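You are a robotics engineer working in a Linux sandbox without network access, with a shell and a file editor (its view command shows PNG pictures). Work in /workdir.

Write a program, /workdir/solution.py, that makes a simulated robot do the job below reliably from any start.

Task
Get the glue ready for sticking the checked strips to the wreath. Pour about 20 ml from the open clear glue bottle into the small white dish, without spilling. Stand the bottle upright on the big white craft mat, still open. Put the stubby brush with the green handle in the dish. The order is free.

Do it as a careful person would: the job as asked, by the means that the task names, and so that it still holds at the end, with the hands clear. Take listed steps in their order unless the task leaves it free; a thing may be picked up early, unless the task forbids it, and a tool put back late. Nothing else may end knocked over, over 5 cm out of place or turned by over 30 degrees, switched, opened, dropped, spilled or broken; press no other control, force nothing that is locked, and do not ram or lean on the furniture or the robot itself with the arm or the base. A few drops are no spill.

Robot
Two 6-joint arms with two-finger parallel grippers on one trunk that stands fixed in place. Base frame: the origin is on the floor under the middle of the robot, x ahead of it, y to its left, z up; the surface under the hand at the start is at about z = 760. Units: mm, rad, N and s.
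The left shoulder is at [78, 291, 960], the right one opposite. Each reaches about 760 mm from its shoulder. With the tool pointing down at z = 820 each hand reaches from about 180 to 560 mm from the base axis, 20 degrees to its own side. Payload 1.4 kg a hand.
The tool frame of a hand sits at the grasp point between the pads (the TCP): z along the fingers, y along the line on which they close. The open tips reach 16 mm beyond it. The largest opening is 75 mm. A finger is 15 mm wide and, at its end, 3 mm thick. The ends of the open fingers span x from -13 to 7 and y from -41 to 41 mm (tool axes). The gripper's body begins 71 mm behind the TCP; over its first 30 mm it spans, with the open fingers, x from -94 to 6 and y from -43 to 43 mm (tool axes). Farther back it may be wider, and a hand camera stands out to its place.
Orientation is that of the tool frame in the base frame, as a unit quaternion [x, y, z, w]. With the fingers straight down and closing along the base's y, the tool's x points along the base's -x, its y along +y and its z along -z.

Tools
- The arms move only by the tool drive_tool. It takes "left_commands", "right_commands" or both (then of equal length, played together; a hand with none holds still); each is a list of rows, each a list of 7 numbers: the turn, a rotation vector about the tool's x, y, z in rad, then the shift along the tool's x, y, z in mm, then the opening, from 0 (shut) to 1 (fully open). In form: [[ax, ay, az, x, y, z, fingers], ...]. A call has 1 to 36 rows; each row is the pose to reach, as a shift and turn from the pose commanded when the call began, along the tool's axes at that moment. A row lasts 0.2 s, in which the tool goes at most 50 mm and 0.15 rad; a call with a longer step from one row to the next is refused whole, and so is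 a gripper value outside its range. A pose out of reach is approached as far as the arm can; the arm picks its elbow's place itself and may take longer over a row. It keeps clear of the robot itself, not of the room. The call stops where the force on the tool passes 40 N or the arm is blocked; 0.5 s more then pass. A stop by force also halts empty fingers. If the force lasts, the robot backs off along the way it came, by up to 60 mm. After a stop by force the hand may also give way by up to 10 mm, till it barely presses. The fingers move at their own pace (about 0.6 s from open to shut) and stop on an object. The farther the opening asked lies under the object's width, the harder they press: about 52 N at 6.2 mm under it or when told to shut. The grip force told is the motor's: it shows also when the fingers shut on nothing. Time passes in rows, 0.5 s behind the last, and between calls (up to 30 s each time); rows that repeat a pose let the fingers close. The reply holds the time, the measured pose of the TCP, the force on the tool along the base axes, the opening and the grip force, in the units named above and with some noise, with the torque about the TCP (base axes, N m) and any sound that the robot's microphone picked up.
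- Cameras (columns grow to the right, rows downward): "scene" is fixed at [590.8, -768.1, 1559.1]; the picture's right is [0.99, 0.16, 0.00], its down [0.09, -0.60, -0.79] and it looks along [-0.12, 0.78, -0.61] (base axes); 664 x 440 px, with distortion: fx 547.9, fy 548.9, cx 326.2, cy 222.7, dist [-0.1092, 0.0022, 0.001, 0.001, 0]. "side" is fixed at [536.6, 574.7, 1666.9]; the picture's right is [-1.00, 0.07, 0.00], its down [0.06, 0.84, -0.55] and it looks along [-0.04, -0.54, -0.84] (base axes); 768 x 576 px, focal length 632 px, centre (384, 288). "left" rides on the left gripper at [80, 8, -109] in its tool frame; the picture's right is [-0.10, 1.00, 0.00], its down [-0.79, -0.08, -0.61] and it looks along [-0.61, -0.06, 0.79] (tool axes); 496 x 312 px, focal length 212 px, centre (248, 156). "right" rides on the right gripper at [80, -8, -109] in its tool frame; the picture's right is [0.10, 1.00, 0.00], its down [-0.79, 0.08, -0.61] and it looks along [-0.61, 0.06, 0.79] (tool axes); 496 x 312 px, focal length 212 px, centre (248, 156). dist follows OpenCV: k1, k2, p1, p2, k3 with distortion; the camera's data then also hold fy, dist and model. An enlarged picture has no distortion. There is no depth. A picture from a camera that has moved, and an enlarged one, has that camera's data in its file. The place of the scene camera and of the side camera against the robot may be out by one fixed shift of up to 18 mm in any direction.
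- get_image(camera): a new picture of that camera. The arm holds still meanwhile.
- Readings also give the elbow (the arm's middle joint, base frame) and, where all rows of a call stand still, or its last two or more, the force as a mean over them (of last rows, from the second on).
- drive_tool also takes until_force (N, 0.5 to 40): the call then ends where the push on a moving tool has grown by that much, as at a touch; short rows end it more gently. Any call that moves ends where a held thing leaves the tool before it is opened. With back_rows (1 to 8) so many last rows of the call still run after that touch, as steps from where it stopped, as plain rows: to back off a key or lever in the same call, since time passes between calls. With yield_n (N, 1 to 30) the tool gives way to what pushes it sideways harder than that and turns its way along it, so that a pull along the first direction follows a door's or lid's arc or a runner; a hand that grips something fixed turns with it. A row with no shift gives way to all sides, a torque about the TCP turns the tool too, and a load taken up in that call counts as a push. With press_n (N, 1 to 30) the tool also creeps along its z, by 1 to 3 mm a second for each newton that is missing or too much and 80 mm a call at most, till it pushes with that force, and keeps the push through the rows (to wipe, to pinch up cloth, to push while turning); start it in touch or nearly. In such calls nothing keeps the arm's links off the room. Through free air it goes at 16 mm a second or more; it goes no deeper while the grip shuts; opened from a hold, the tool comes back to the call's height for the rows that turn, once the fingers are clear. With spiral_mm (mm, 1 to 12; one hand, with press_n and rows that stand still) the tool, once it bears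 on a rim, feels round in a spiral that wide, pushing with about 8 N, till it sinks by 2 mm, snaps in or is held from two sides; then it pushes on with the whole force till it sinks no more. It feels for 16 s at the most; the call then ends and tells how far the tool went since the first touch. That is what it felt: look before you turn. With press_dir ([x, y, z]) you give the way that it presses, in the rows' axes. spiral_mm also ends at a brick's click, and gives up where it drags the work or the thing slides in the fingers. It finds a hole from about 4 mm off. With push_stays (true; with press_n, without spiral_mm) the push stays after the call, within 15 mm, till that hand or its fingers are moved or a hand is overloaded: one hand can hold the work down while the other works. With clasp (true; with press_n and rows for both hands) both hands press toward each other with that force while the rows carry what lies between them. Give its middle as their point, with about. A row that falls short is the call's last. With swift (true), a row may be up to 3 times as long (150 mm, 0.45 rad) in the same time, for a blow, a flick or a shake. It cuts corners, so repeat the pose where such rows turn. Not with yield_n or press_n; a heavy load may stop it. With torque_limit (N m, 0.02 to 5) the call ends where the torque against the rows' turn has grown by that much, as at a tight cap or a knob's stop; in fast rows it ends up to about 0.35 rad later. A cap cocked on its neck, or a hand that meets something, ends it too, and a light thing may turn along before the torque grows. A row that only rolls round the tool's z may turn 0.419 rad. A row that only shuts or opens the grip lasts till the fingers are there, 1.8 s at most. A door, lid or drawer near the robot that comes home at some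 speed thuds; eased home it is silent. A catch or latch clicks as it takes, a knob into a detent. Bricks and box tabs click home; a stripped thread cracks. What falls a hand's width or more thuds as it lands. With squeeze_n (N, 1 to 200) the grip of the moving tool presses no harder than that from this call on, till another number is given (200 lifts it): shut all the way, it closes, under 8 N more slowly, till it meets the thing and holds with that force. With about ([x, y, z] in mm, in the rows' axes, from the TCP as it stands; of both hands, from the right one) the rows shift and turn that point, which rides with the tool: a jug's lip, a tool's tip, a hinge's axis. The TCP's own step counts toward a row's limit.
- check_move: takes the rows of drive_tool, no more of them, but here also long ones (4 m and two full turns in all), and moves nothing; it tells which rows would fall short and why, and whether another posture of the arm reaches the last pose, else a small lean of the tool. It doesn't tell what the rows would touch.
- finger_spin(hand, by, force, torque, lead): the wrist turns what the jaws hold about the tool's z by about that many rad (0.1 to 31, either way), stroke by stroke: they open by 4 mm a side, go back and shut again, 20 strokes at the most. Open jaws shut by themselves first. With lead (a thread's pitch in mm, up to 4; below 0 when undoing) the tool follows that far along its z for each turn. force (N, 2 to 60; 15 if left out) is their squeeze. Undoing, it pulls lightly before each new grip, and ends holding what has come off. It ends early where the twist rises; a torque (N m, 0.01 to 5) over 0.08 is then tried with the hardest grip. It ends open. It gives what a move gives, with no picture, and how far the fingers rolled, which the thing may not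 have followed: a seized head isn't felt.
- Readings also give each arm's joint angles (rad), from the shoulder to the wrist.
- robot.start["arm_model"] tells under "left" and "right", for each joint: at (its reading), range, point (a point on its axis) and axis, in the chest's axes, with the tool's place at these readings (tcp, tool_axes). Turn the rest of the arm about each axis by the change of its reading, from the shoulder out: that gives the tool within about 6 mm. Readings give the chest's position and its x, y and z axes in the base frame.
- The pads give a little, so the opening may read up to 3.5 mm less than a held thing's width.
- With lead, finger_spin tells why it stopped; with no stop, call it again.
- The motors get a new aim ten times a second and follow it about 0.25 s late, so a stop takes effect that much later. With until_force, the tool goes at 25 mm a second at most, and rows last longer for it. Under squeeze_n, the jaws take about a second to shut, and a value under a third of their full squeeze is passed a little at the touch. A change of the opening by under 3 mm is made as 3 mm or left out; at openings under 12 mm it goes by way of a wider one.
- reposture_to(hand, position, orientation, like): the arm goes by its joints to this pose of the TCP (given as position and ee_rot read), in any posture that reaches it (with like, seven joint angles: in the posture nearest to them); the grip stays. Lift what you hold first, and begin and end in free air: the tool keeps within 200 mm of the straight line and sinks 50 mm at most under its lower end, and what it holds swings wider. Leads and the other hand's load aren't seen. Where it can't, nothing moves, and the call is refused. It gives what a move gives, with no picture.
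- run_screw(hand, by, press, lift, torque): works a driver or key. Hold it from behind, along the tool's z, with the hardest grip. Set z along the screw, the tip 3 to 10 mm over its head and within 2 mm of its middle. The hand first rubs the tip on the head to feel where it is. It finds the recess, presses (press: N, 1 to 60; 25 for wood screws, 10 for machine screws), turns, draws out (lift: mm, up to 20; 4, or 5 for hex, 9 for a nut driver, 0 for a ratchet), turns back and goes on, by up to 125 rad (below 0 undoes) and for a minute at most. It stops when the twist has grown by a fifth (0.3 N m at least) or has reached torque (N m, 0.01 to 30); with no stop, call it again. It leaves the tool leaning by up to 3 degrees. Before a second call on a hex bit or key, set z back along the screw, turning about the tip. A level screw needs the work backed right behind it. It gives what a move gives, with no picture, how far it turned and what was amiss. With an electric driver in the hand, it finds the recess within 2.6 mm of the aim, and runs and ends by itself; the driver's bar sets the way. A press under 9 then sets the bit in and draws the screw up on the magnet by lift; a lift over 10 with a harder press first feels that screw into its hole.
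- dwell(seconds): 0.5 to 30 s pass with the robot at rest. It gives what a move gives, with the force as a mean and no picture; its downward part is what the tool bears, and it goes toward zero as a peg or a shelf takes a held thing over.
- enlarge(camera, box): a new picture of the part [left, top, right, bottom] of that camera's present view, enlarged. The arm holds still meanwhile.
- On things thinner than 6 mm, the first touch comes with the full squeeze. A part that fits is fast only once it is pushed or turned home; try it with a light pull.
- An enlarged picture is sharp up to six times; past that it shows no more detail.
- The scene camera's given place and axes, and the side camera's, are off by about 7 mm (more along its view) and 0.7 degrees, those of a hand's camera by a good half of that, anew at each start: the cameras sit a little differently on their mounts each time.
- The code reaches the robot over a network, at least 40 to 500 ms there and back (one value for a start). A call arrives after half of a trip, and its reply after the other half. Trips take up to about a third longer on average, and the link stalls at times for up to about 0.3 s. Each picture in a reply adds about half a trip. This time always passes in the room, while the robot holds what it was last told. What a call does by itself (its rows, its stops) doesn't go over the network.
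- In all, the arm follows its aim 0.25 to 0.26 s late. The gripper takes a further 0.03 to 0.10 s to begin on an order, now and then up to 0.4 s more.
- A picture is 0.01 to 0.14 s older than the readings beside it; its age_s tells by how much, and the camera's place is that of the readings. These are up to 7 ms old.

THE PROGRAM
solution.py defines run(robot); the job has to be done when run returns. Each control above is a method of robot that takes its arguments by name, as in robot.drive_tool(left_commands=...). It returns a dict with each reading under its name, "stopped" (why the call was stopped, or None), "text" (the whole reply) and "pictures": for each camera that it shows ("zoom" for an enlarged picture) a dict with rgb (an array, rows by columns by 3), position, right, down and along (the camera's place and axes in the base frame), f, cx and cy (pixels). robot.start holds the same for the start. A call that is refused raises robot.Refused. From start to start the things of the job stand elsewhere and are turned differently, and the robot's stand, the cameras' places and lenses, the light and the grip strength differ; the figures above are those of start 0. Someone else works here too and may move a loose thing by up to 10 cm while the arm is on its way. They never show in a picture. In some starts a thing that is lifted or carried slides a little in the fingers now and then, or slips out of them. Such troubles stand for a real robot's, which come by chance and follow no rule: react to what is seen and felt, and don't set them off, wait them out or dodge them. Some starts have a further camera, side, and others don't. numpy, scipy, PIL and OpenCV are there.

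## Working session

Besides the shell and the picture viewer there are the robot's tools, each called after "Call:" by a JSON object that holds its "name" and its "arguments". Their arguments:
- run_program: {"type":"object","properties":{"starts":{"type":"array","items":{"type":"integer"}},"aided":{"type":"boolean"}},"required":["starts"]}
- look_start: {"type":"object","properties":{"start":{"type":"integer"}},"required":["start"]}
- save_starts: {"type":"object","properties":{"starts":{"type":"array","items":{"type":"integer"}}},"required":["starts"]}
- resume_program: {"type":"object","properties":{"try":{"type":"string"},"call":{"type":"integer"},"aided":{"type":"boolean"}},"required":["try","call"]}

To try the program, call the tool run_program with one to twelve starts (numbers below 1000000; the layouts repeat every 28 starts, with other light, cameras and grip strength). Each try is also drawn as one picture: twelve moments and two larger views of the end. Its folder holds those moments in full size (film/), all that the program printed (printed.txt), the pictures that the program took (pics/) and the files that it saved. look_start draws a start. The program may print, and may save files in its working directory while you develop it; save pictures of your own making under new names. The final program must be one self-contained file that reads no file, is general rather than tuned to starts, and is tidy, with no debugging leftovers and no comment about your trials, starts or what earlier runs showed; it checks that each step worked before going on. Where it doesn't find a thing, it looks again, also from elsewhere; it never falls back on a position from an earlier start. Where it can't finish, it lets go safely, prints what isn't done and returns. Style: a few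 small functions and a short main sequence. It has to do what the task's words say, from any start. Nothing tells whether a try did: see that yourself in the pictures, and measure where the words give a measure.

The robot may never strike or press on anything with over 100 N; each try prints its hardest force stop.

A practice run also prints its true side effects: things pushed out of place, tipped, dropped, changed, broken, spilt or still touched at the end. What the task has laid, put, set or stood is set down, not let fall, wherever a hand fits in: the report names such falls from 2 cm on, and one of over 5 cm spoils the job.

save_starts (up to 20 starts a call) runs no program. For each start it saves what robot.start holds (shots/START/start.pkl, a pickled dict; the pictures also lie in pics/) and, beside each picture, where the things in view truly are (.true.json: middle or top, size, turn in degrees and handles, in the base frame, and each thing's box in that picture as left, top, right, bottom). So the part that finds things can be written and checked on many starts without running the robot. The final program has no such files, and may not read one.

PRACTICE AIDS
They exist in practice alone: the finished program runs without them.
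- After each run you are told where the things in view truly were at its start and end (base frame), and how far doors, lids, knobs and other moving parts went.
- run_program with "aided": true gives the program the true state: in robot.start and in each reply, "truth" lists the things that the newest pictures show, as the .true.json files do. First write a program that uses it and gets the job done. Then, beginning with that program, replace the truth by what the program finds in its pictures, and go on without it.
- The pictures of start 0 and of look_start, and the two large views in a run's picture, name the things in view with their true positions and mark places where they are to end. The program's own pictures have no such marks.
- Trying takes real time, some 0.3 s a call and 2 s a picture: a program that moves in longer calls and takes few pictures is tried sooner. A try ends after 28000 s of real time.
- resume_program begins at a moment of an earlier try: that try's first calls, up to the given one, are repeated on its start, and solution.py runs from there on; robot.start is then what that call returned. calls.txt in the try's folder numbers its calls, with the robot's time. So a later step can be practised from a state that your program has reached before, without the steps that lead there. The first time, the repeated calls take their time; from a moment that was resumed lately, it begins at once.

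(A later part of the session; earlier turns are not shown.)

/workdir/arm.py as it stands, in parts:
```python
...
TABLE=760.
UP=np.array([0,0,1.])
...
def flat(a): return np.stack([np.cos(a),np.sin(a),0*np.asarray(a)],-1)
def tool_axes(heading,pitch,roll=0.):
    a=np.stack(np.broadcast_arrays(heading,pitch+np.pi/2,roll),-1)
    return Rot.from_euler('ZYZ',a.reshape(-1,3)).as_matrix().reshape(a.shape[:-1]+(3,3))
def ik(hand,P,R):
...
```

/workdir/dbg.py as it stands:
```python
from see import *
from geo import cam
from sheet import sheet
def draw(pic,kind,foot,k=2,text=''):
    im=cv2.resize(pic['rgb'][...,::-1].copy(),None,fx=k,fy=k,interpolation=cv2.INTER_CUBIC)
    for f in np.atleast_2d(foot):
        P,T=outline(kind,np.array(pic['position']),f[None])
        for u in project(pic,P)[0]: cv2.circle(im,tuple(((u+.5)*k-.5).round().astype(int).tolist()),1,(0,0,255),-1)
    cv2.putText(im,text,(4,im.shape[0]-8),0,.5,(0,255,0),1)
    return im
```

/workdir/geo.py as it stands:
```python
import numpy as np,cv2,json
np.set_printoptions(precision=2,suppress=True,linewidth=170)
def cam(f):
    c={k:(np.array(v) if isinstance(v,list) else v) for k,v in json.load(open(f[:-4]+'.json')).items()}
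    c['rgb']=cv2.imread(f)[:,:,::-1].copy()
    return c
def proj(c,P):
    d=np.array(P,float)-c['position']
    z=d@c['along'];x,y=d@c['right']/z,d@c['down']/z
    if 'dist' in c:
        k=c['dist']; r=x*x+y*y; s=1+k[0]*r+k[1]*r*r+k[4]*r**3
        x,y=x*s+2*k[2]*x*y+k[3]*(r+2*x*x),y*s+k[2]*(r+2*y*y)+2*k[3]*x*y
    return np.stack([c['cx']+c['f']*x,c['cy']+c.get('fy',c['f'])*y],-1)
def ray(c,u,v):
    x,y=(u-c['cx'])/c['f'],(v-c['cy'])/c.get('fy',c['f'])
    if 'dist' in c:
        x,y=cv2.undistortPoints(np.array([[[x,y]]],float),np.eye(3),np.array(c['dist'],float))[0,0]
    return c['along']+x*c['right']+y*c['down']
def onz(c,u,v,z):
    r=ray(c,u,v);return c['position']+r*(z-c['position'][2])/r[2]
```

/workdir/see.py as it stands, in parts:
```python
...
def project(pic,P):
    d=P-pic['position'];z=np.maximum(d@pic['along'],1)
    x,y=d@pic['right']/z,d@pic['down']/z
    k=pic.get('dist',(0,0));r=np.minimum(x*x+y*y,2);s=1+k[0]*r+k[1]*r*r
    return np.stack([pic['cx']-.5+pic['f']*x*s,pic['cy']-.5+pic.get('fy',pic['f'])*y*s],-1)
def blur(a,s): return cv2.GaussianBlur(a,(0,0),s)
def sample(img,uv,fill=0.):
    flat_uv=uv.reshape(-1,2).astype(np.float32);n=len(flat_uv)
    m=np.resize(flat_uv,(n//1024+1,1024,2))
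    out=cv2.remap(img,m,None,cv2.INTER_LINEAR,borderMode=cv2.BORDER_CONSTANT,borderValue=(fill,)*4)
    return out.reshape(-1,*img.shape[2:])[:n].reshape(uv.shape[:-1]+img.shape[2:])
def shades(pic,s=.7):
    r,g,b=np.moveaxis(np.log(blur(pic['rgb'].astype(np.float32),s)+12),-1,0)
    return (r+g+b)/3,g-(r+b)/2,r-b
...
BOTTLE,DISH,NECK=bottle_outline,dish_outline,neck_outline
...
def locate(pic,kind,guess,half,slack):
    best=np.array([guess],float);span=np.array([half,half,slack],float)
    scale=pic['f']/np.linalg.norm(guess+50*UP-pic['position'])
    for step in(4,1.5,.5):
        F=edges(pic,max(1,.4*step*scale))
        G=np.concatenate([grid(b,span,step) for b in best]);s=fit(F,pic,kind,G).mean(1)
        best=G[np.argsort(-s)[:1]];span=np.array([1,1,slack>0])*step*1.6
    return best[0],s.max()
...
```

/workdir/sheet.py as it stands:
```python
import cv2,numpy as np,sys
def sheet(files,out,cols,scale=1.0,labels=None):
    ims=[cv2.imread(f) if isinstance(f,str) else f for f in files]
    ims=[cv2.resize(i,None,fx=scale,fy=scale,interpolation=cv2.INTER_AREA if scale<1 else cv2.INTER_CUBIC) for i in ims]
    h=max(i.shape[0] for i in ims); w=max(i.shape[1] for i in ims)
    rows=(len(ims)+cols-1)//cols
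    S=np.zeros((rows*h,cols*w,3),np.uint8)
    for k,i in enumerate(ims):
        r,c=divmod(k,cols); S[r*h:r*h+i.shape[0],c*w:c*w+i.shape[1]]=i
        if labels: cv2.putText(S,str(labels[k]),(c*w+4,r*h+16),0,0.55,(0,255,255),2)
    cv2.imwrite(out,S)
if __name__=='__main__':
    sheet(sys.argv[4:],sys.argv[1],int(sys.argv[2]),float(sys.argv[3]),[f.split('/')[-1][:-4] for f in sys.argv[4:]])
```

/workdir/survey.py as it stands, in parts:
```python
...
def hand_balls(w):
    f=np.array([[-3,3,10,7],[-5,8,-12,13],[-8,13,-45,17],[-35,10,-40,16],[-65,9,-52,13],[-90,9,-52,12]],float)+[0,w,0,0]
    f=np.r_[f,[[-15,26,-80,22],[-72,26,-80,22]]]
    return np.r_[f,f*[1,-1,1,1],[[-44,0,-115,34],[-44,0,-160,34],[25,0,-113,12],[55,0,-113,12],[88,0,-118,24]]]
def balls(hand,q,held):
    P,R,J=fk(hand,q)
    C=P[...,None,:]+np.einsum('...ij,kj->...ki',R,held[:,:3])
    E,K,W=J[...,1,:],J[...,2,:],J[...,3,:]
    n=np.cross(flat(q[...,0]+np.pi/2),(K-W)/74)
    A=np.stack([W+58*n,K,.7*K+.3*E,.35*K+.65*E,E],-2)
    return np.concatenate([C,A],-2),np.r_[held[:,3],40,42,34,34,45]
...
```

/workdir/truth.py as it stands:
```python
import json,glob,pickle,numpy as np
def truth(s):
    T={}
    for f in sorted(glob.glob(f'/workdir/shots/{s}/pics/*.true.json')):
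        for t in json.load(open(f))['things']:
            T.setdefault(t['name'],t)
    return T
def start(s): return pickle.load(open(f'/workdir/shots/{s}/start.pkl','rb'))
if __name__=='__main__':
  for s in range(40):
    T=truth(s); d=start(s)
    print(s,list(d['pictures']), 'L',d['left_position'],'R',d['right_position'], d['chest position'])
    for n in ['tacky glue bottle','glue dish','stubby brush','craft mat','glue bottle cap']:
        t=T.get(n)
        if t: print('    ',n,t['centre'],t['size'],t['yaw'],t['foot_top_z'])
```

View /workdir/v/a.png

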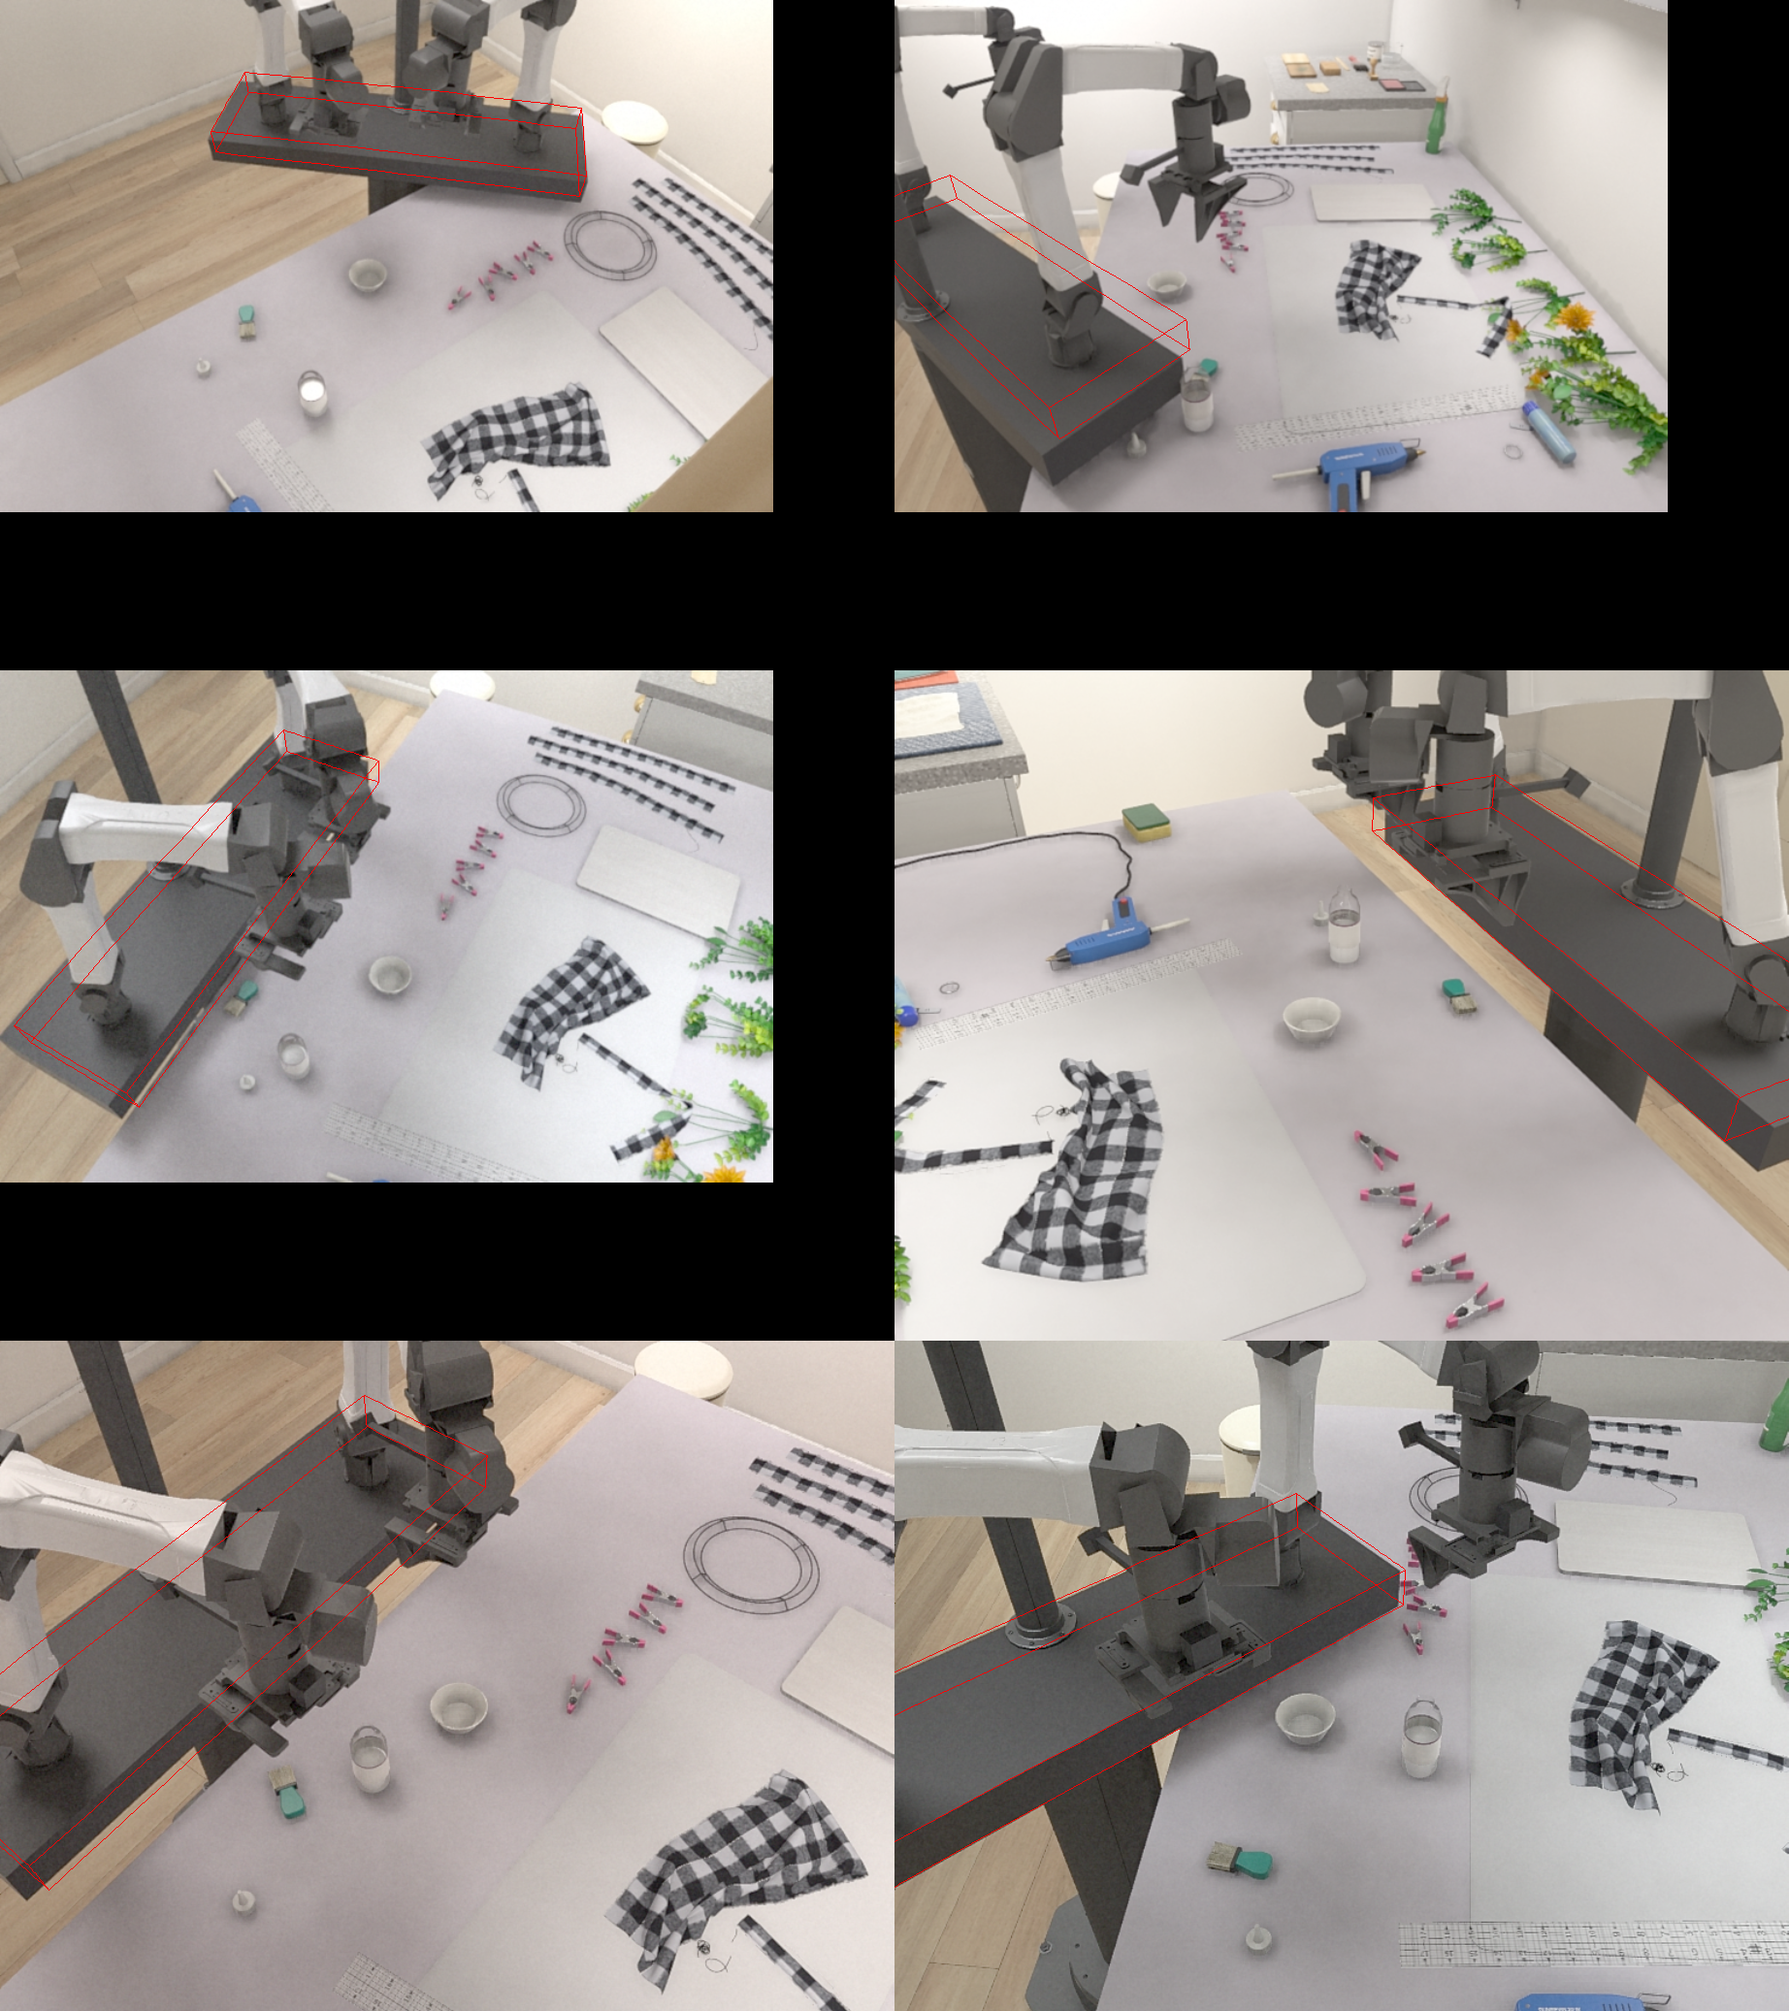

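```bash
cd /workdir && cat > t4.py <<'E'
from dbg import *
from scipy.optimize import least_squares
obs=[(3,'scene','f-t',213,143),(3,'scene','f-b',217,162),(3,'scene','f+t',598,184),(3,'scene','f+b',593,205),
(18,'scene','f-t',292,364),(18,'scene','b-t',151,460),(18,'scene','b-b',161,492),(32,'scene','f-t',118,437),(1,'side','f+t',869,469),(1,'side','f+b',877,508),(6,'side','f-t',17,531),(6,'side','f-b',29,568),(27,'side','f+t',519,241),(27,'side','f+b',519,275),(3,'scene','b-t',248,83),(3,'scene','b+t',593,118)]
C=[cam(f'shots/{o[0]}/pics/000_{o[1]}.png') for o in obs]
def res(x):
    xf,xb,yh,zt,zb=x
    return np.concatenate([project(c,np.array([xf if o[2][0]=='f' else xb,yh if o[2][1]=='+' else -yh,zt if o[2][2]=='t' else zb]))-np.array(o[3:])/.986/1.2 for c,o in zip(C,obs)])
r=least_squares(res,[190,-40,410,890,830]);print(r.x,r.fun.round())
from survey import *
d=np.radians
for name,P,R in(('h90',[229,-100,800],tool_axes(d(90),d(90))),('lean',[190,-100,790],tool_axes(d(30),d(120))),('top',[150,-50,875],tool_axes(d(60),d(90))),('end',[100,-447,830],tool_axes(d(-90),d(110))),('free',[252,-100,800],tool_axes(d(30),d(90)))):
  for xf,yh,zt in((r.x[0],r.x[2],r.x[3]),(180,420,850),(180,410,850)):
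    q=ik('right',np.array(P,float),R)[0];Cc,rad=balls('right',q,hand_balls(22.5))
    e=np.abs(Cc-[(xf-60)/2,0,zt-27])-[(xf+60)/2,yh,27];g=np.linalg.norm(np.maximum(e,0),axis=-1)-rad;print(name,g.min().round(1),g.argmin(),end=';')
  print()
E
python3 t4.py
```

```text
[168.81 -72.47 426.92 849.79 794.24] [ 2. -3.  2. -3. -0.  1. -1. -1.  0. -2. -1. -1. -1. -4. -1.  3. 10. -1. -8. -0. -2. 14.  3.  1. -6.  2. -7. -1.  1. -3. -0. -1.]
h90 7.7 2;h90 -3.5 2;h90 -3.5 2;
lean 1.9 1;lean -9.3 1;lean -9.3 1;
top 8.2 0;top 8.0 0;top 8.0 0;
end 12.5 0;end 19.4 0;end 29.4 0;
free 44.6 20;free 44.0 20;free 44.0 20;
```

```bash
cd /workdir && cat > t5.py <<'E'
from dbg import *
import glob,time
def pic(i,run='008_start20'): return cam(glob.glob(f'runs/{run}/pics/{i:03d}*.png')[0])
def unwrap(c,foot):
    s=np.arange(-23,24.5,.25)[:,None];r=23+np.where(s<0,s,.52*s);z=4.5+np.maximum(s,0)
    v=c['position']-foot;a=np.arctan2(v[1],v[0])+np.radians(np.arange(0,360,2))
    uv=project(c,foot+r[...,None]*flat(a)+z[...,None]*UP)
    return [sample(x,uv,np.nan) for x in shades(c)]
if __name__=='__main__':
  ims=[];lab=[]
  for i in(27,29,49,59,63,71,84,89,93,97,107,108):
    c=pic(i);p,s=locate(c,DISH,np.array([378,-46,760.]),40,20 if i<100 else 0);L,G,Y=unwrap(c,p)
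    f=lambda a,k:cv2.resize(cv2.cvtColor(np.nan_to_num(np.clip(128+(a-np.nanmedian(a[140:]))*k,0,255)).astype(np.uint8)[::-1],cv2.COLOR_GRAY2BGR),None,fx=1.7,fy=1.5)
    ims+=[np.hstack([f(L,250),f(G,1500),f(Y,900)])];lab+=[i]
  sheet(ims,'v/a.png',2,1,lab)
E
python3 t5.py
```

```text
(no output)
```

View /workdir/v/a.png

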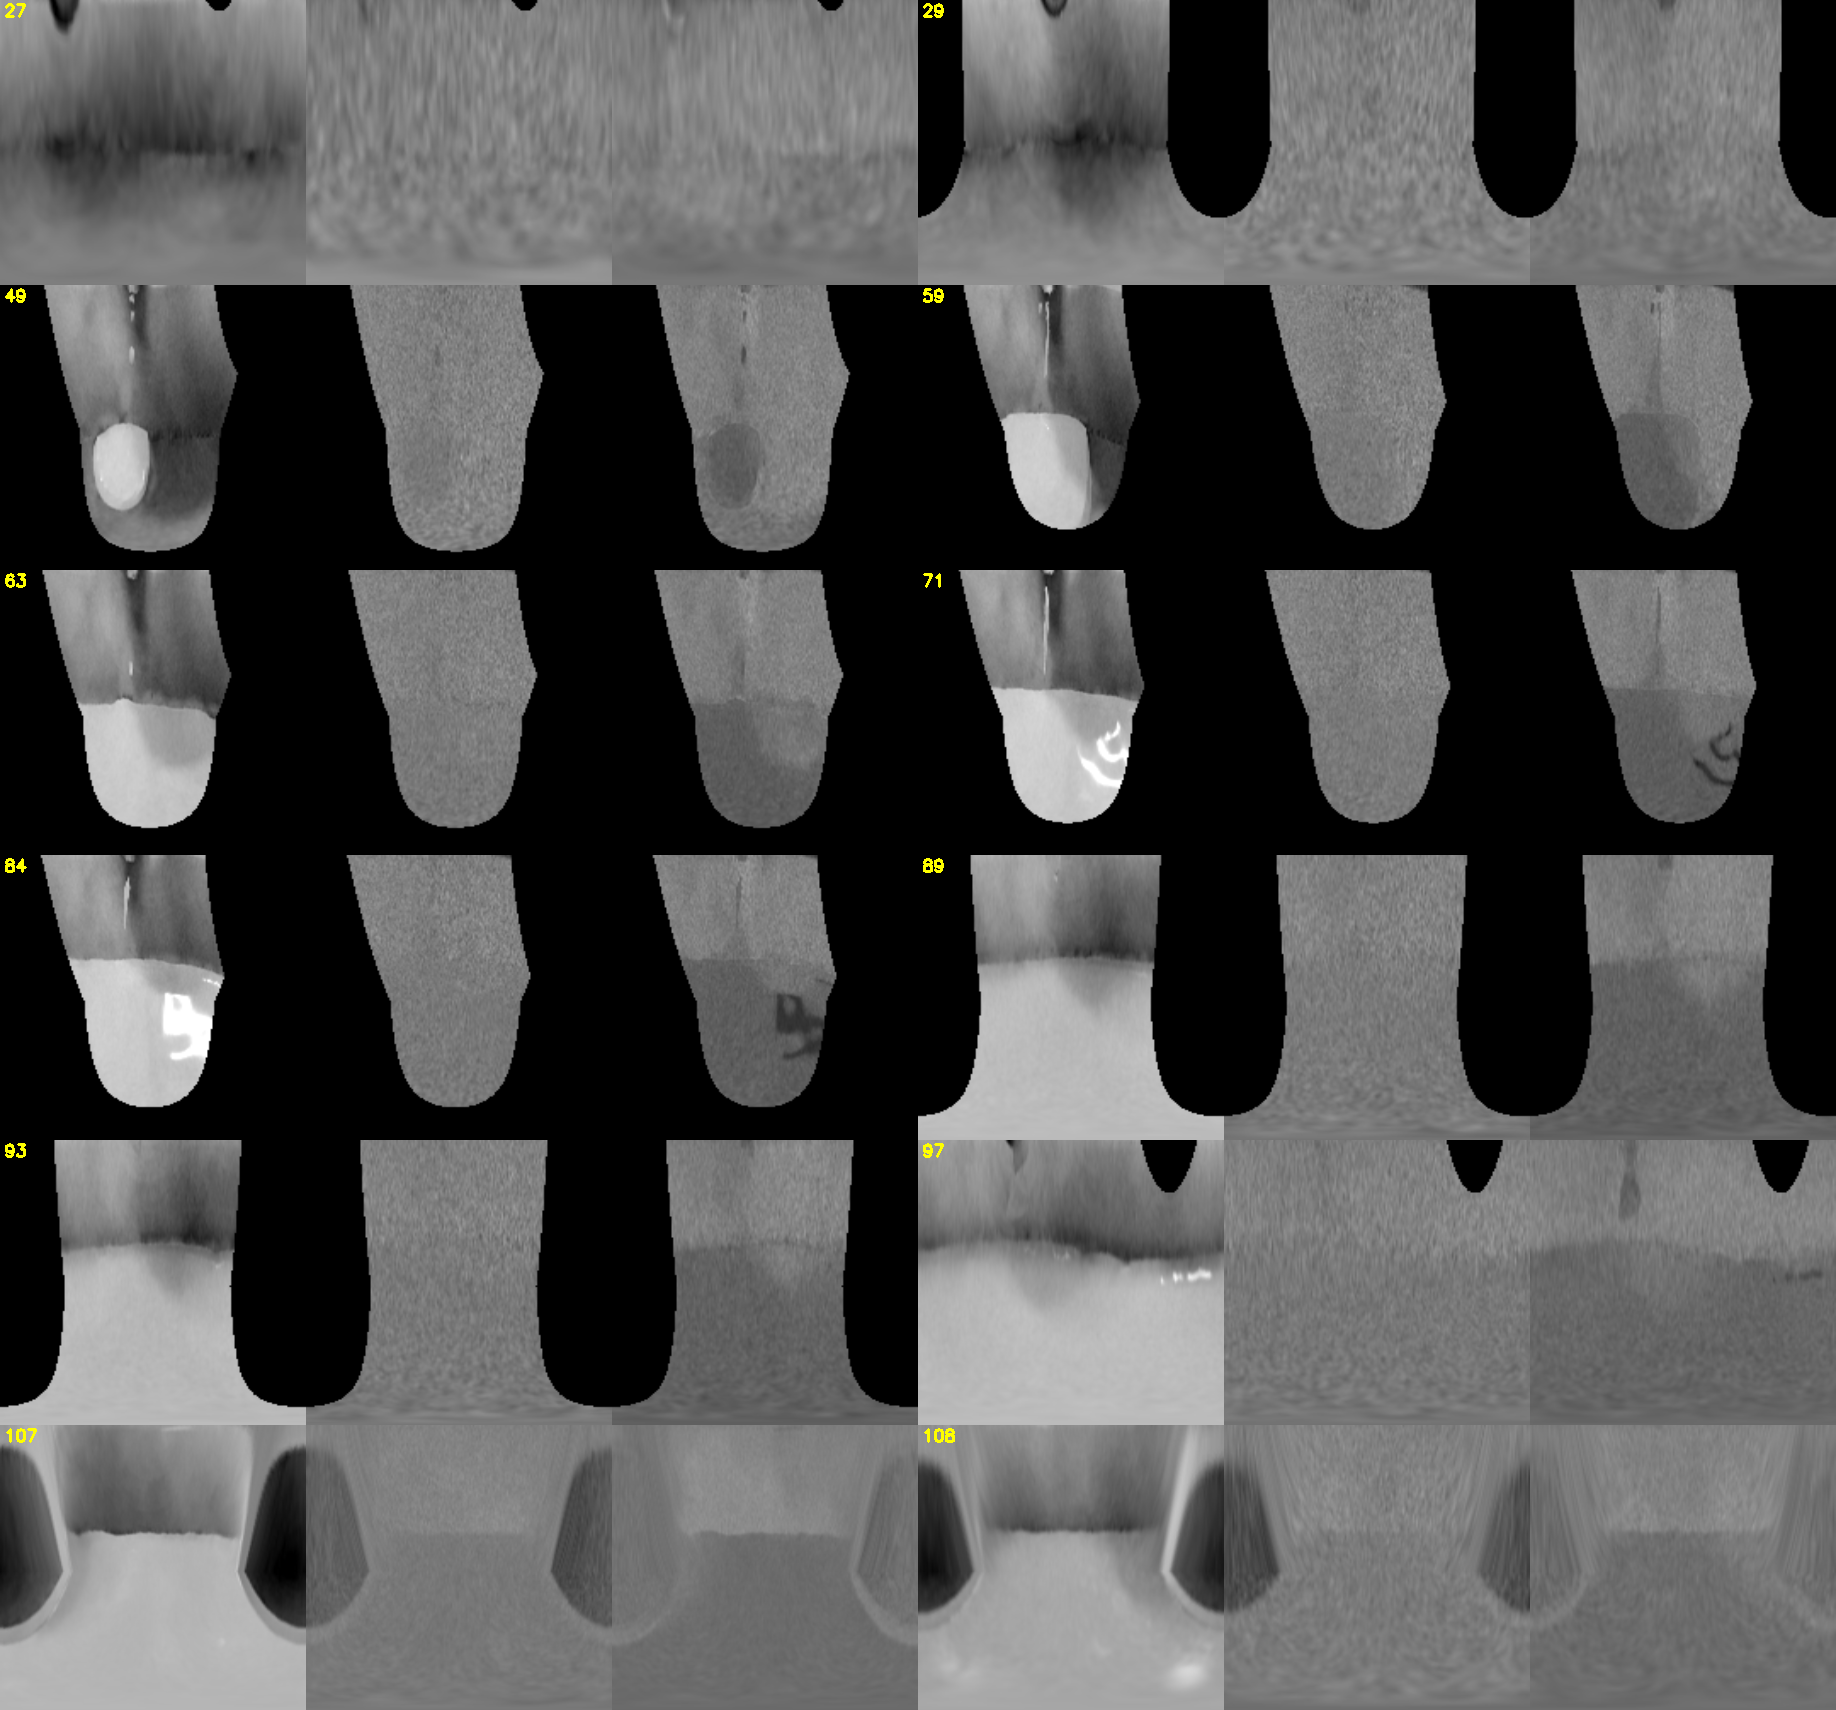

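```bash
cd /workdir && cat > t6.py <<'E'
from dbg import *
import glob
def pic(i,run='008_start20'): return cam(glob.glob(f'runs/{run}/pics/{i:03d}*.png')[0])
ims=[]
for i,z,c0 in((16,755+14,[372,-163]),(27,762+14,[384,-162]),(18,760+14,[364,-150]),(5,774,[384,-164])):
    c=pic(i);a=np.radians(-6);X,Y=np.meshgrid(np.arange(-60,60,.125),np.arange(40,-40,-.125))
    P=np.r_[c0,z]+X[...,None]*flat(a)+Y[...,None]*flat(a+np.pi/2)
    im=sample(c['rgb'][...,::-1].copy(),project(c,P))
    for k in range(0,960,80): im[:12,k]=(0,0,255)
    ims.append(im)
sheet(ims,'v/a.png',2)
E
python3 t6.py
```

```text
(no output)
```

View /workdir/v/a.png

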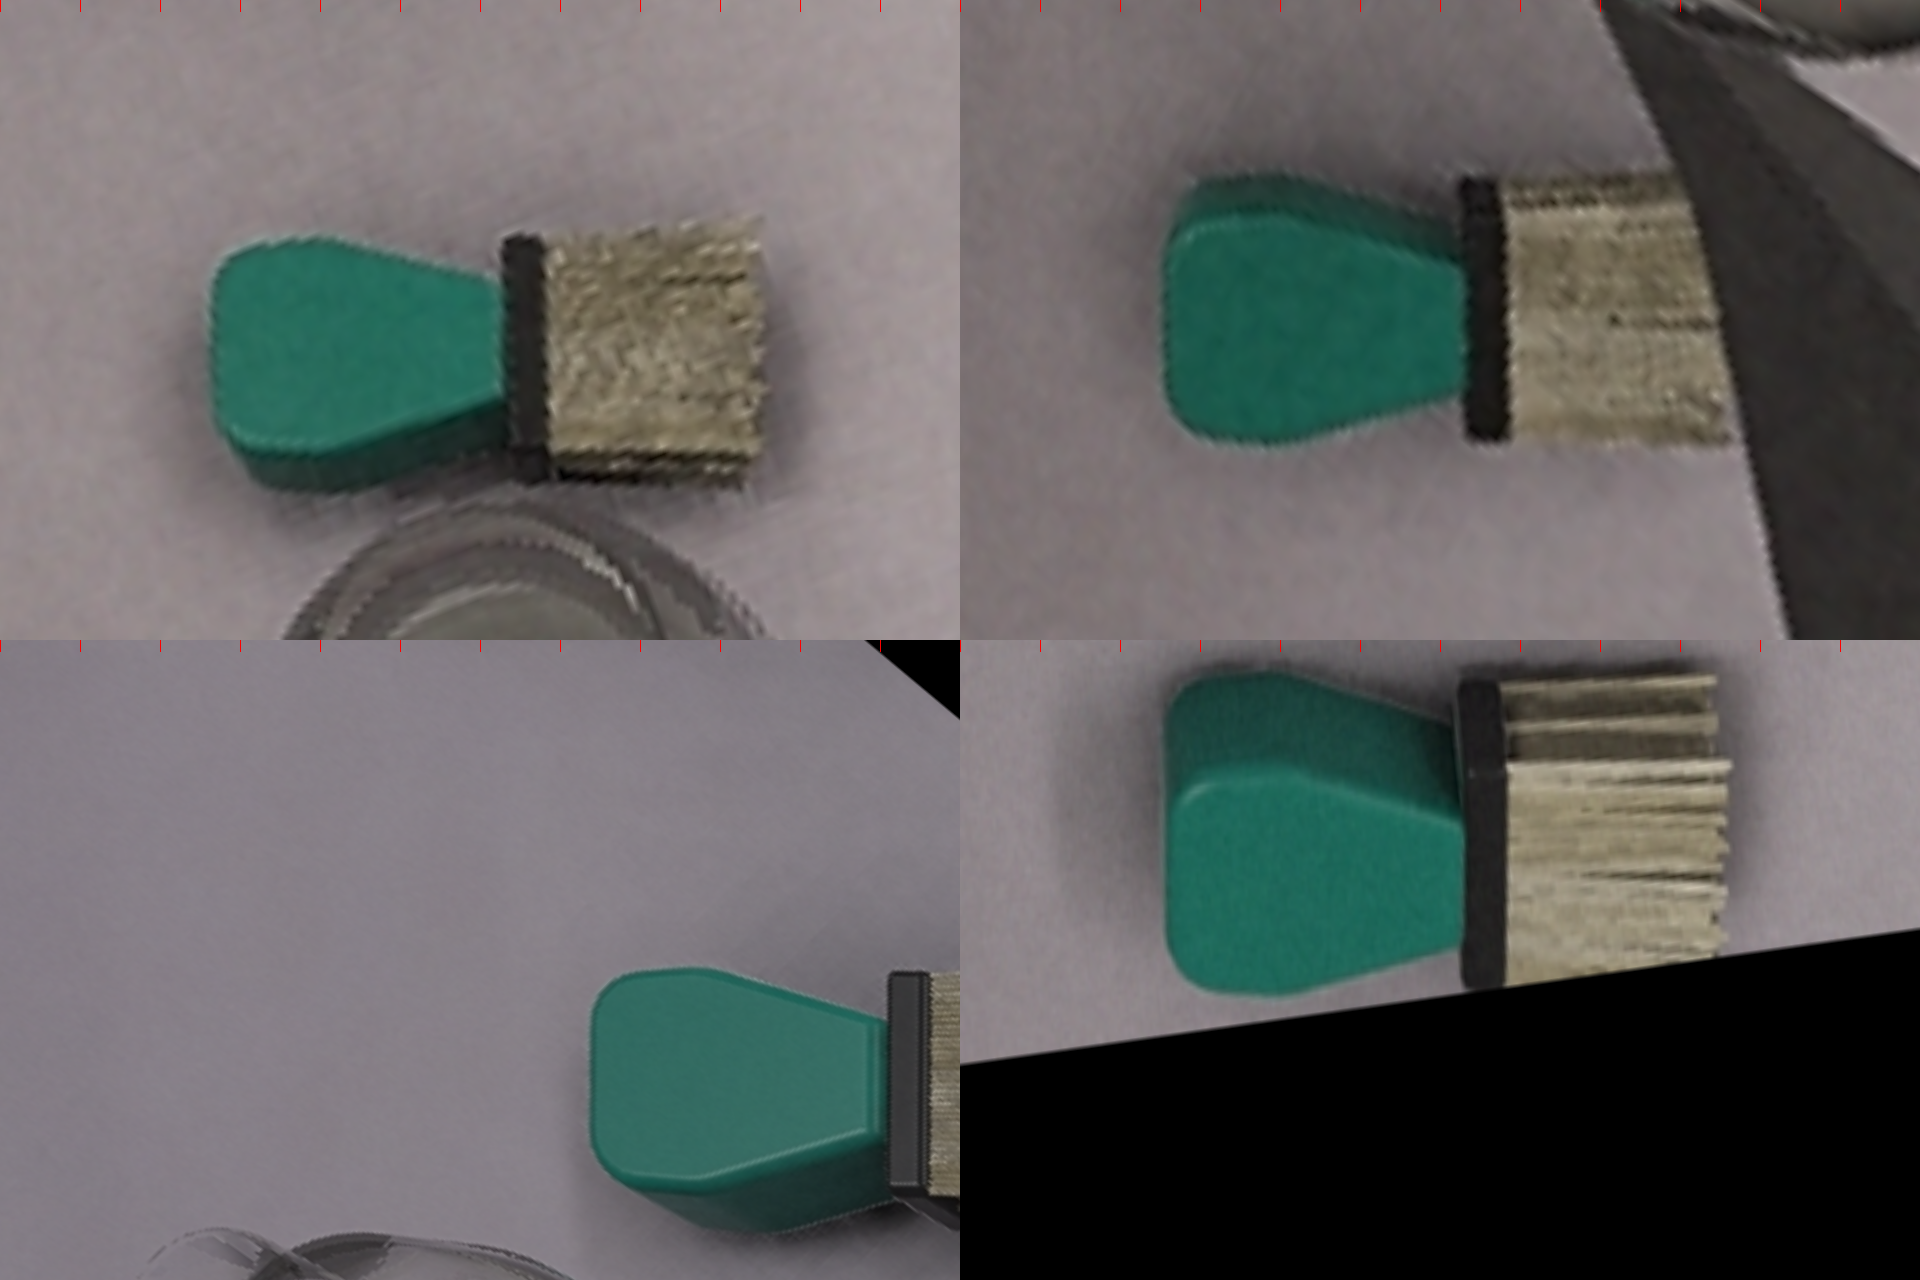

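```bash
cd /workdir && cat >> see.py <<'E'
from scipy import ndimage
CELL=2.
FLOOR=np.dstack(np.meshgrid(np.arange(-100,1100,CELL),np.arange(-1000,1000,CELL),indexing='ij'))
def top_view(pic,height):
    uv=project(pic,np.dstack([FLOOR,np.full(FLOOR.shape[:2],height)]))
    light,green,warm=np.moveaxis(sample(np.dstack(shades(pic)),uv,np.nan),-1,0)
    near=(np.abs(FLOOR-[450,0])<[250,450]).all(-1)&np.isfinite(light)
    lit=near&(light>np.percentile(light[near],90)-.6)
    bare=lit&(green<np.percentile(green[lit],40))
    base=np.median(ndimage.uniform_filter(np.nan_to_num(green),7)[bare])
    return light-np.median(light[bare]),green-base,warm-np.median(warm[bare])
def find_brush(pic,height=TABLE):
    _,green,warm=top_view(pic,height+7)
    blobs,_=ndimage.label((green>.2)&(warm<-.4))
    best=None,0
    for k in np.flatnonzero(np.abs(np.bincount(blobs.ravel())*CELL**2-1300)<900):
        handle=FLOOR[blobs==k].mean(0)
        straw=FLOOR[(warm>.18)&(np.abs(np.linalg.norm(FLOOR-handle,axis=-1)-41)<18)]
        ways=flat(np.radians(np.arange(0,360,5)))[:,:2]
        gaps=np.linalg.norm(straw-(handle+39*ways)[:,None],axis=-1)
        votes=(gaps<15).sum(1)-.5*((gaps>24)&(gaps<34)).sum(1)
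        k=votes.argmax();score=votes[k]*CELL**2/700
        if score>best[1]:
            way=straw[gaps[k]<24].mean(0)-handle
            best=(handle,np.arctan2(way[1],way[0]),np.linalg.norm(way)),score
    return best
def find_specks(pic):
    light,green,_=top_view(pic,TABLE+10)
    white=blur(np.where(light>-.7,np.clip(green,-.01,.045),.045).astype(np.float32),2.5)
    ring=np.abs(np.hypot(*np.ogrid[-16:17,-16:17])-15)<.5
    rise=white-cv2.dilate(white,ring.astype(np.uint8))
    rise2=white-cv2.filter2D(white,-1,ring/ring.sum())
    rise=(rise+2*rise2)/3
    pk=(rise>.015)&(rise==cv2.dilate(rise,np.ones((21,21))))
    return FLOOR[pk],rise[pk]
def find_mat(pic):
    light,green,warm=top_view(pic,TABLE+2)
    pale=blur(np.nan_to_num(green),2)
    seen=(light>-.6)&(np.abs(warm)<.25)&(np.abs(pale)<.09)
    white=np.where(seen,np.clip((pale-.022)/.012,-1,1),0).astype(np.float32)
    small=cv2.resize(white,None,fx=.5,fy=.5,interpolation=cv2.INTER_AREA)
    best=-9,
    for a in range(180):
        M=cv2.getRotationMatrix2D((250,150),a,1);M[1,2]+=100
        turned=cv2.warpAffine(small,M,(500,500))
        box=lambda w,h:cv2.boxFilter(turned,-1,(w,h),normalize=False,borderType=cv2.BORDER_CONSTANT)
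        fit=box(159,107)*2-box(175,123)
        _,top,_,at=cv2.minMaxLoc(fit)
        if top>best[0]: best=top,a,cv2.invertAffineTransform(M)@[*at,1]
    top,a,(j,i)=best
    centre=FLOOR[0,0]+np.array([i,j])*4+1
    return centre,a,top/(159*107),white
E
cat > t7.py <<'E'
from dbg import *
from truth import truth
import sys,time
for camn in sys.argv[1:]:
 for s in range(0,40,1):
    c=cam(f'shots/{s}/pics/000_{camn}.png');T=truth(s);out=f'{camn} {s:2d}';t=time.time()
    b,sc=find_brush(c);U=T['stubby brush']
    if b: 
        e=b[0]+17.8*flat(b[1])[:2]-U['centre'][:2];out+=f" brush {sc:.2f} {np.linalg.norm(e):4.0f} {(np.degrees(b[1])-U['yaw']+90)%180-90:4.0f} len {b[2]:.0f}"
    else: out+=' no brush'
    P,r=find_specks(c);cp=T.get('glue bottle cap')
    if cp and len(P):
        d=np.linalg.norm(P-cp['centre'][:2],axis=1);out+=f' | cap {d.min():3.0f} {r[d.argmin()]:.3f} n={(np.linalg.norm(P-[400,0],axis=1)<500).sum()}'
    m,a,sc,_=find_mat(c);M=T['craft mat'];out+=f" | mat {sc:.2f} {(m-M['centre'][:2]).round()} {a} {M['yaw']}"
    print(out,round(time.time()-t,2))
E
python3 t7.py scene side
```

```text
scene  0 brush 0.65   23   -1 len 43 | cap  22 0.041 n=12 | mat 0.63 [24.  2.] 2 -90.0 1.24
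scene  1 brush 0.23   22    9 len 42 | cap  20 0.043 n=17 | mat 0.79 [ -6. -28.] 1 -90.0 1.13
scene  2 brush 0.62   20    0 len 42 | cap  20 0.039 n=13 | mat 0.60 [25. -3.] 1 -90.0 1.22
scene  3 no brush | mat 0.59 [16. -2.] 136 -45.0 1.09
scene  4 brush 0.27   23    5 len 41 | cap  34 0.017 n=27 | mat 0.49 [ 12. -15.] 0 -90.0 1.09
scene  5 brush 0.55    9    3 len 42 | cap   6 0.039 n=16 | mat 0.38 [  8. -37.] 3 -90.0 1.07
scene  6 brush 0.17    8  -14 len 31 | cap  16 0.038 n=14 | mat 0.89 [18. -7.] 0 -90.0 1.14
scene  7 brush 0.19   17    3 len 38 | cap  26 0.038 n=23 | mat 0.42 [0. 7.] 1 -90.0 1.15
scene  8 brush 0.56   14    2 len 42 | cap  14 0.038 n=14 | mat 0.62 [ -6. -15.] 2 -90.0 1.08
scene  9 brush 0.75    4    1 len 41 | cap   6 0.038 n=11 | mat 0.59 [ 4. -4.] 135 -45.0 1.12
scene 10 no brush | cap   8 0.043 n=16 | mat 0.57 [10. -8.] 1 -90.0 1.06
scene 11 brush 0.38   29    4 len 43 | cap  38 0.033 n=22 | mat 0.57 [12. 27.] 0 -90.0 1.19
scene 12 brush 0.73    6    2 len 38 | cap   6 0.037 n=16 | mat 0.43 [-794.  629.] 0 -90.0 1.11
scene 13 brush 0.41   29    3 len 44 | cap  23 0.037 n=9 | mat 0.44 [-6. -3.] 2 -90.0 1.13
scene 14 brush 0.26   11    3 len 38 | cap   6 0.040 n=10 | mat 0.86 [ -4. -14.] 1 -90.0 1.19
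scene 15 brush 0.16   29    3 len 40 | cap  28 0.020 n=22 | mat 0.51 [ 19. -24.] 1 -90.0 1.17
scene 16 brush 0.54   20    2 len 41 | cap  20 0.038 n=18 | mat 0.52 [ 21. -19.] 1 -90.0 1.2
scene 17 brush 0.17   16    0 len 33 | cap  14 0.033 n=17 | mat 0.69 [  4. -13.] 0 -90.0 1.11
scene 18 no brush | cap 108 0.015 n=13 | mat 0.71 [ 230. 1172.] 47 -135.0 1.13
scene 19 brush 0.37   19    2 len 40 | mat 0.88 [ 23. -20.] 135 -45.0 1.12
scene 20 brush 0.35    9    6 len 37 | cap  84 0.016 n=17 | mat 0.87 [5. 1.] 1 -90.0 1.07
scene 21 brush 0.38   11    7 len 38 | mat 0.36 [ -3. -15.] 46 -135.0 1.16
scene 22 brush 0.65   11   -1 len 38 | mat 0.58 [ -1. -13.] 136 -45.0 1.09
scene 23 brush 0.31   28    4 len 41 | cap  24 0.040 n=10 | mat 0.82 [ -4. -29.] 0 -90.0 1.09
scene 24 brush 0.73    9    1 len 40 | cap  12 0.042 n=10 | mat 0.48 [  4. -12.] 136 -45.0 1.08
scene 25 brush 0.69    5   -1 len 40 | cap   4 0.039 n=10 | mat 0.82 [10.  3.] 1 -90.0 1.1
scene 26 no brush | cap  22 0.040 n=15 | mat 0.60 [20. -9.] 1 -90.0 1.14
scene 27 no brush | cap 110 0.016 n=16 | mat 0.73 [ 1. 13.] 135 -45.0 1.22
scene 28 brush 0.41   30    2 len 46 | cap  17 0.035 n=23 | mat 0.41 [-10.  21.] 0 -90.0 1.15
scene 29 brush 0.17   27    9 len 45 | cap  26 0.036 n=23 | mat 0.53 [-21. -20.] 1 -90.0 1.13
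scene 30 no brush | cap  14 0.032 n=19 | mat 0.72 [16.  5.] 0 -90.0 1.17
scene 31 no brush | mat 0.34 [-783. -931.] 157 -45.0 1.05
scene 32 no brush | cap   2 0.041 n=18 | mat 0.71 [ 4. -3.] 0 -90.0 1.11
scene 33 brush 0.15   22    7 len 40 | cap  71 0.017 n=12 | mat 0.81 [-16.  35.] 0 -90.0 1.15
scene 34 no brush | cap  23 0.031 n=15 | mat 0.89 [ -5. -12.] 1 -90.0 1.15
scene 35 brush 0.26   11    8 len 41 | cap  10 0.029 n=17 | mat 0.79 [ 8. -5.] 0 -90.0 1.2
scene 36 brush 0.53   13    1 len 42 | cap  12 0.042 n=17 | mat 0.49 [ 18. -12.] 2 -90.0 1.3
scene 37 brush 0.46   23    4 len 39 | cap  21 0.039 n=5 | mat 0.73 [33. -7.] 136 -45.0 1.04
scene 38 brush 0.33   15   -6 len 38 | cap  18 0.035 n=21 | mat 0.53 [18. -5.] 0 -90.0 1.15
scene 39 brush 0.33   16    2 len 40 | cap  15 0.035 n=13 | mat 0.65 [ 11. -41.] 2 -90.0 1.07
side  0 brush 0.57   11   -0 len 39 | cap  16 0.033 n=20 | mat 0.60 [11. -0.] 1 -90.0 1.03
side  1 brush 0.71    6    0 len 44 | cap   2 0.029 n=18 | mat 0.72 [ 3. -4.] 1 -90.0 1.12
side  2 brush 0.61    3    1 len 40 | cap   6 0.039 n=14 | mat 0.31 [ 9. -7.] 1 -90.0 1.11
side  3 brush 0.66   10   -0 len 39 | mat 0.86 [ 2. 12.] 136 -45.0 1.1
side  4 brush 0.61   11    2 len 41 | cap  10 0.039 n=28 | mat 0.61 [17. -7.] 1 -90.0 1.06
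side  5 brush 0.45    6    2 len 41 | cap   7 0.036 n=28 | mat 0.57 [   47. -1078.] 91 -90.0 1.12
side  6 no brush | cap   3 0.036 n=13 | mat 0.59 [-1.  0.] 1 -90.0 1.04
side  7 brush 0.45   12   -1 len 39 | cap  11 0.038 n=19 | mat 0.34 [-632.  983.] 90 -90.0 1.18
side  8 brush 0.36   21    0 len 38 | cap  27 0.031 n=23 | mat 0.66 [10. 11.] 0 -90.0 1.18
side  9 brush 0.54   16   -1 len 40 | cap  15 0.038 n=6 | mat 0.35 [-1.  5.] 136 -45.0 1.21
side 10 brush 0.34   13    0 len 39 | cap  16 0.033 n=15 | mat 0.84 [14. -9.] 0 -90.0 1.19
side 11 brush 0.51    6    2 len 39 | cap   6 0.038 n=16 | mat 0.40 [-668.  842.] 32 -90.0 1.09
side 12 brush 0.69    3   -0 len 38 | cap   3 0.041 n=22 | mat 0.60 [  3. -17.] 2 -90.0 1.13
side 13 brush 0.66    5   -1 len 40 | cap   4 0.035 n=17 | mat 0.35 [ 4. -3.] 0 -90.0 1.1
side 14 brush 0.33   13    6 len 38 | cap 166 0.021 n=15 | mat 0.86 [ -8. -10.] 1 -90.0 1.17
side 15 brush 0.69    7   -0 len 41 | cap   6 0.035 n=16 | mat 0.31 [  7. -24.] 1 -90.0 1.18
side 16 brush 0.45    7    4 len 39 | cap   7 0.023 n=17 | mat 0.53 [12.  1.] 0 -90.0 1.07
side 17 brush 0.46   15    0 len 41 | cap  13 0.042 n=13 | mat 0.57 [  9. -29.] 1 -90.0 1.14
side 18 brush 0.22    8    7 len 46 | cap  73 0.017 n=8 | mat 0.44 [ -3. -10.] 46 -135.0 1.15
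side 19 brush 0.61   12    3 len 39 | mat 0.47 [19. -5.] 136 -45.0 1.16
side 20 brush 0.74   23   -0 len 39 | cap  26 0.040 n=10 | mat 0.67 [ 25. -15.] 1 -90.0 1.19
side 21 brush 0.27    7    6 len 40 | mat 0.57 [-0. -7.] 46 -135.0 1.19
side 22 brush 0.55    6   -0 len 40 | mat 0.76 [ 5. -8.] 136 -45.0 1.17
side 23 brush 0.54    2    4 len 40 | cap   4 0.041 n=17 | mat 0.86 [0. 3.] 0 -90.0 1.15
side 24 brush 0.63   12    1 len 42 | cap  12 0.036 n=5 | mat 0.30 [ 19. -15.] 136 -45.0 1.13
side 25 brush 0.25   26   12 len 38 | cap  36 0.030 n=16 | mat 0.86 [ 0. 23.] 0 -90.0 1.12
side 26 brush 0.12   22   11 len 34 | cap  25 0.039 n=19 | mat 0.63 [20.  7.] 1 -90.0 1.12
side 27 brush 0.56    1    6 len 40 | cap   3 0.040 n=6 | mat 0.75 [7. 4.] 136 -45.0 1.13
side 28 brush 0.31   12    4 len 42 | cap  10 0.020 n=21 | mat 0.44 [  -94. -1067.] 95 -90.0 1.07
side 29 brush 0.60   16   -0 len 44 | cap  16 0.031 n=25 | mat 0.43 [-506. -955.] 89 -90.0 1.05
side 30 brush 0.77    6    0 len 42 | cap   4 0.041 n=16 | mat 0.51 [5. 1.] 1 -90.0 1.16
side 31 brush 0.81    8   -0 len 38 | mat 0.56 [  5. -14.] 136 -45.0 1.12
side 32 brush 0.58   26    2 len 39 | cap  20 0.027 n=16 | mat 0.49 [29.  0.] 1 -90.0 1.08
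side 33 brush 0.59   20    1 len 42 | cap  20 0.041 n=19 | mat 0.83 [ 12. -17.] 0 -90.0 1.04
side 34 brush 0.43   21    7 len 40 | cap  18 0.039 n=17 | mat 0.86 [ -6. -23.] 0 -90.0 1.08
side 35 brush 0.56    7    1 len 41 | cap   8 0.041 n=17 | mat 0.76 [ 0. -5.] 0 -90.0 1.07
side 36 brush 0.69   10    3 len 40 | cap  13 0.040 n=20 | mat 0.68 [ 14. -12.] 1 -90.0 1.15
side 37 brush 0.53   16    3 len 42 | cap  14 0.037 n=10 | mat 0.79 [-4.  8.] 136 -45.0 1.07
side 38 brush 0.64    8   -1 len 42 | cap   6 0.039 n=16 | mat 0.42 [ 13. -24.] 2 -90.0 1.06
side 39 brush 0.58   16    2 len 43 | cap  20 0.035 n=18 | mat 0.65 [24. -1.] 0 -90.0 1.1
```

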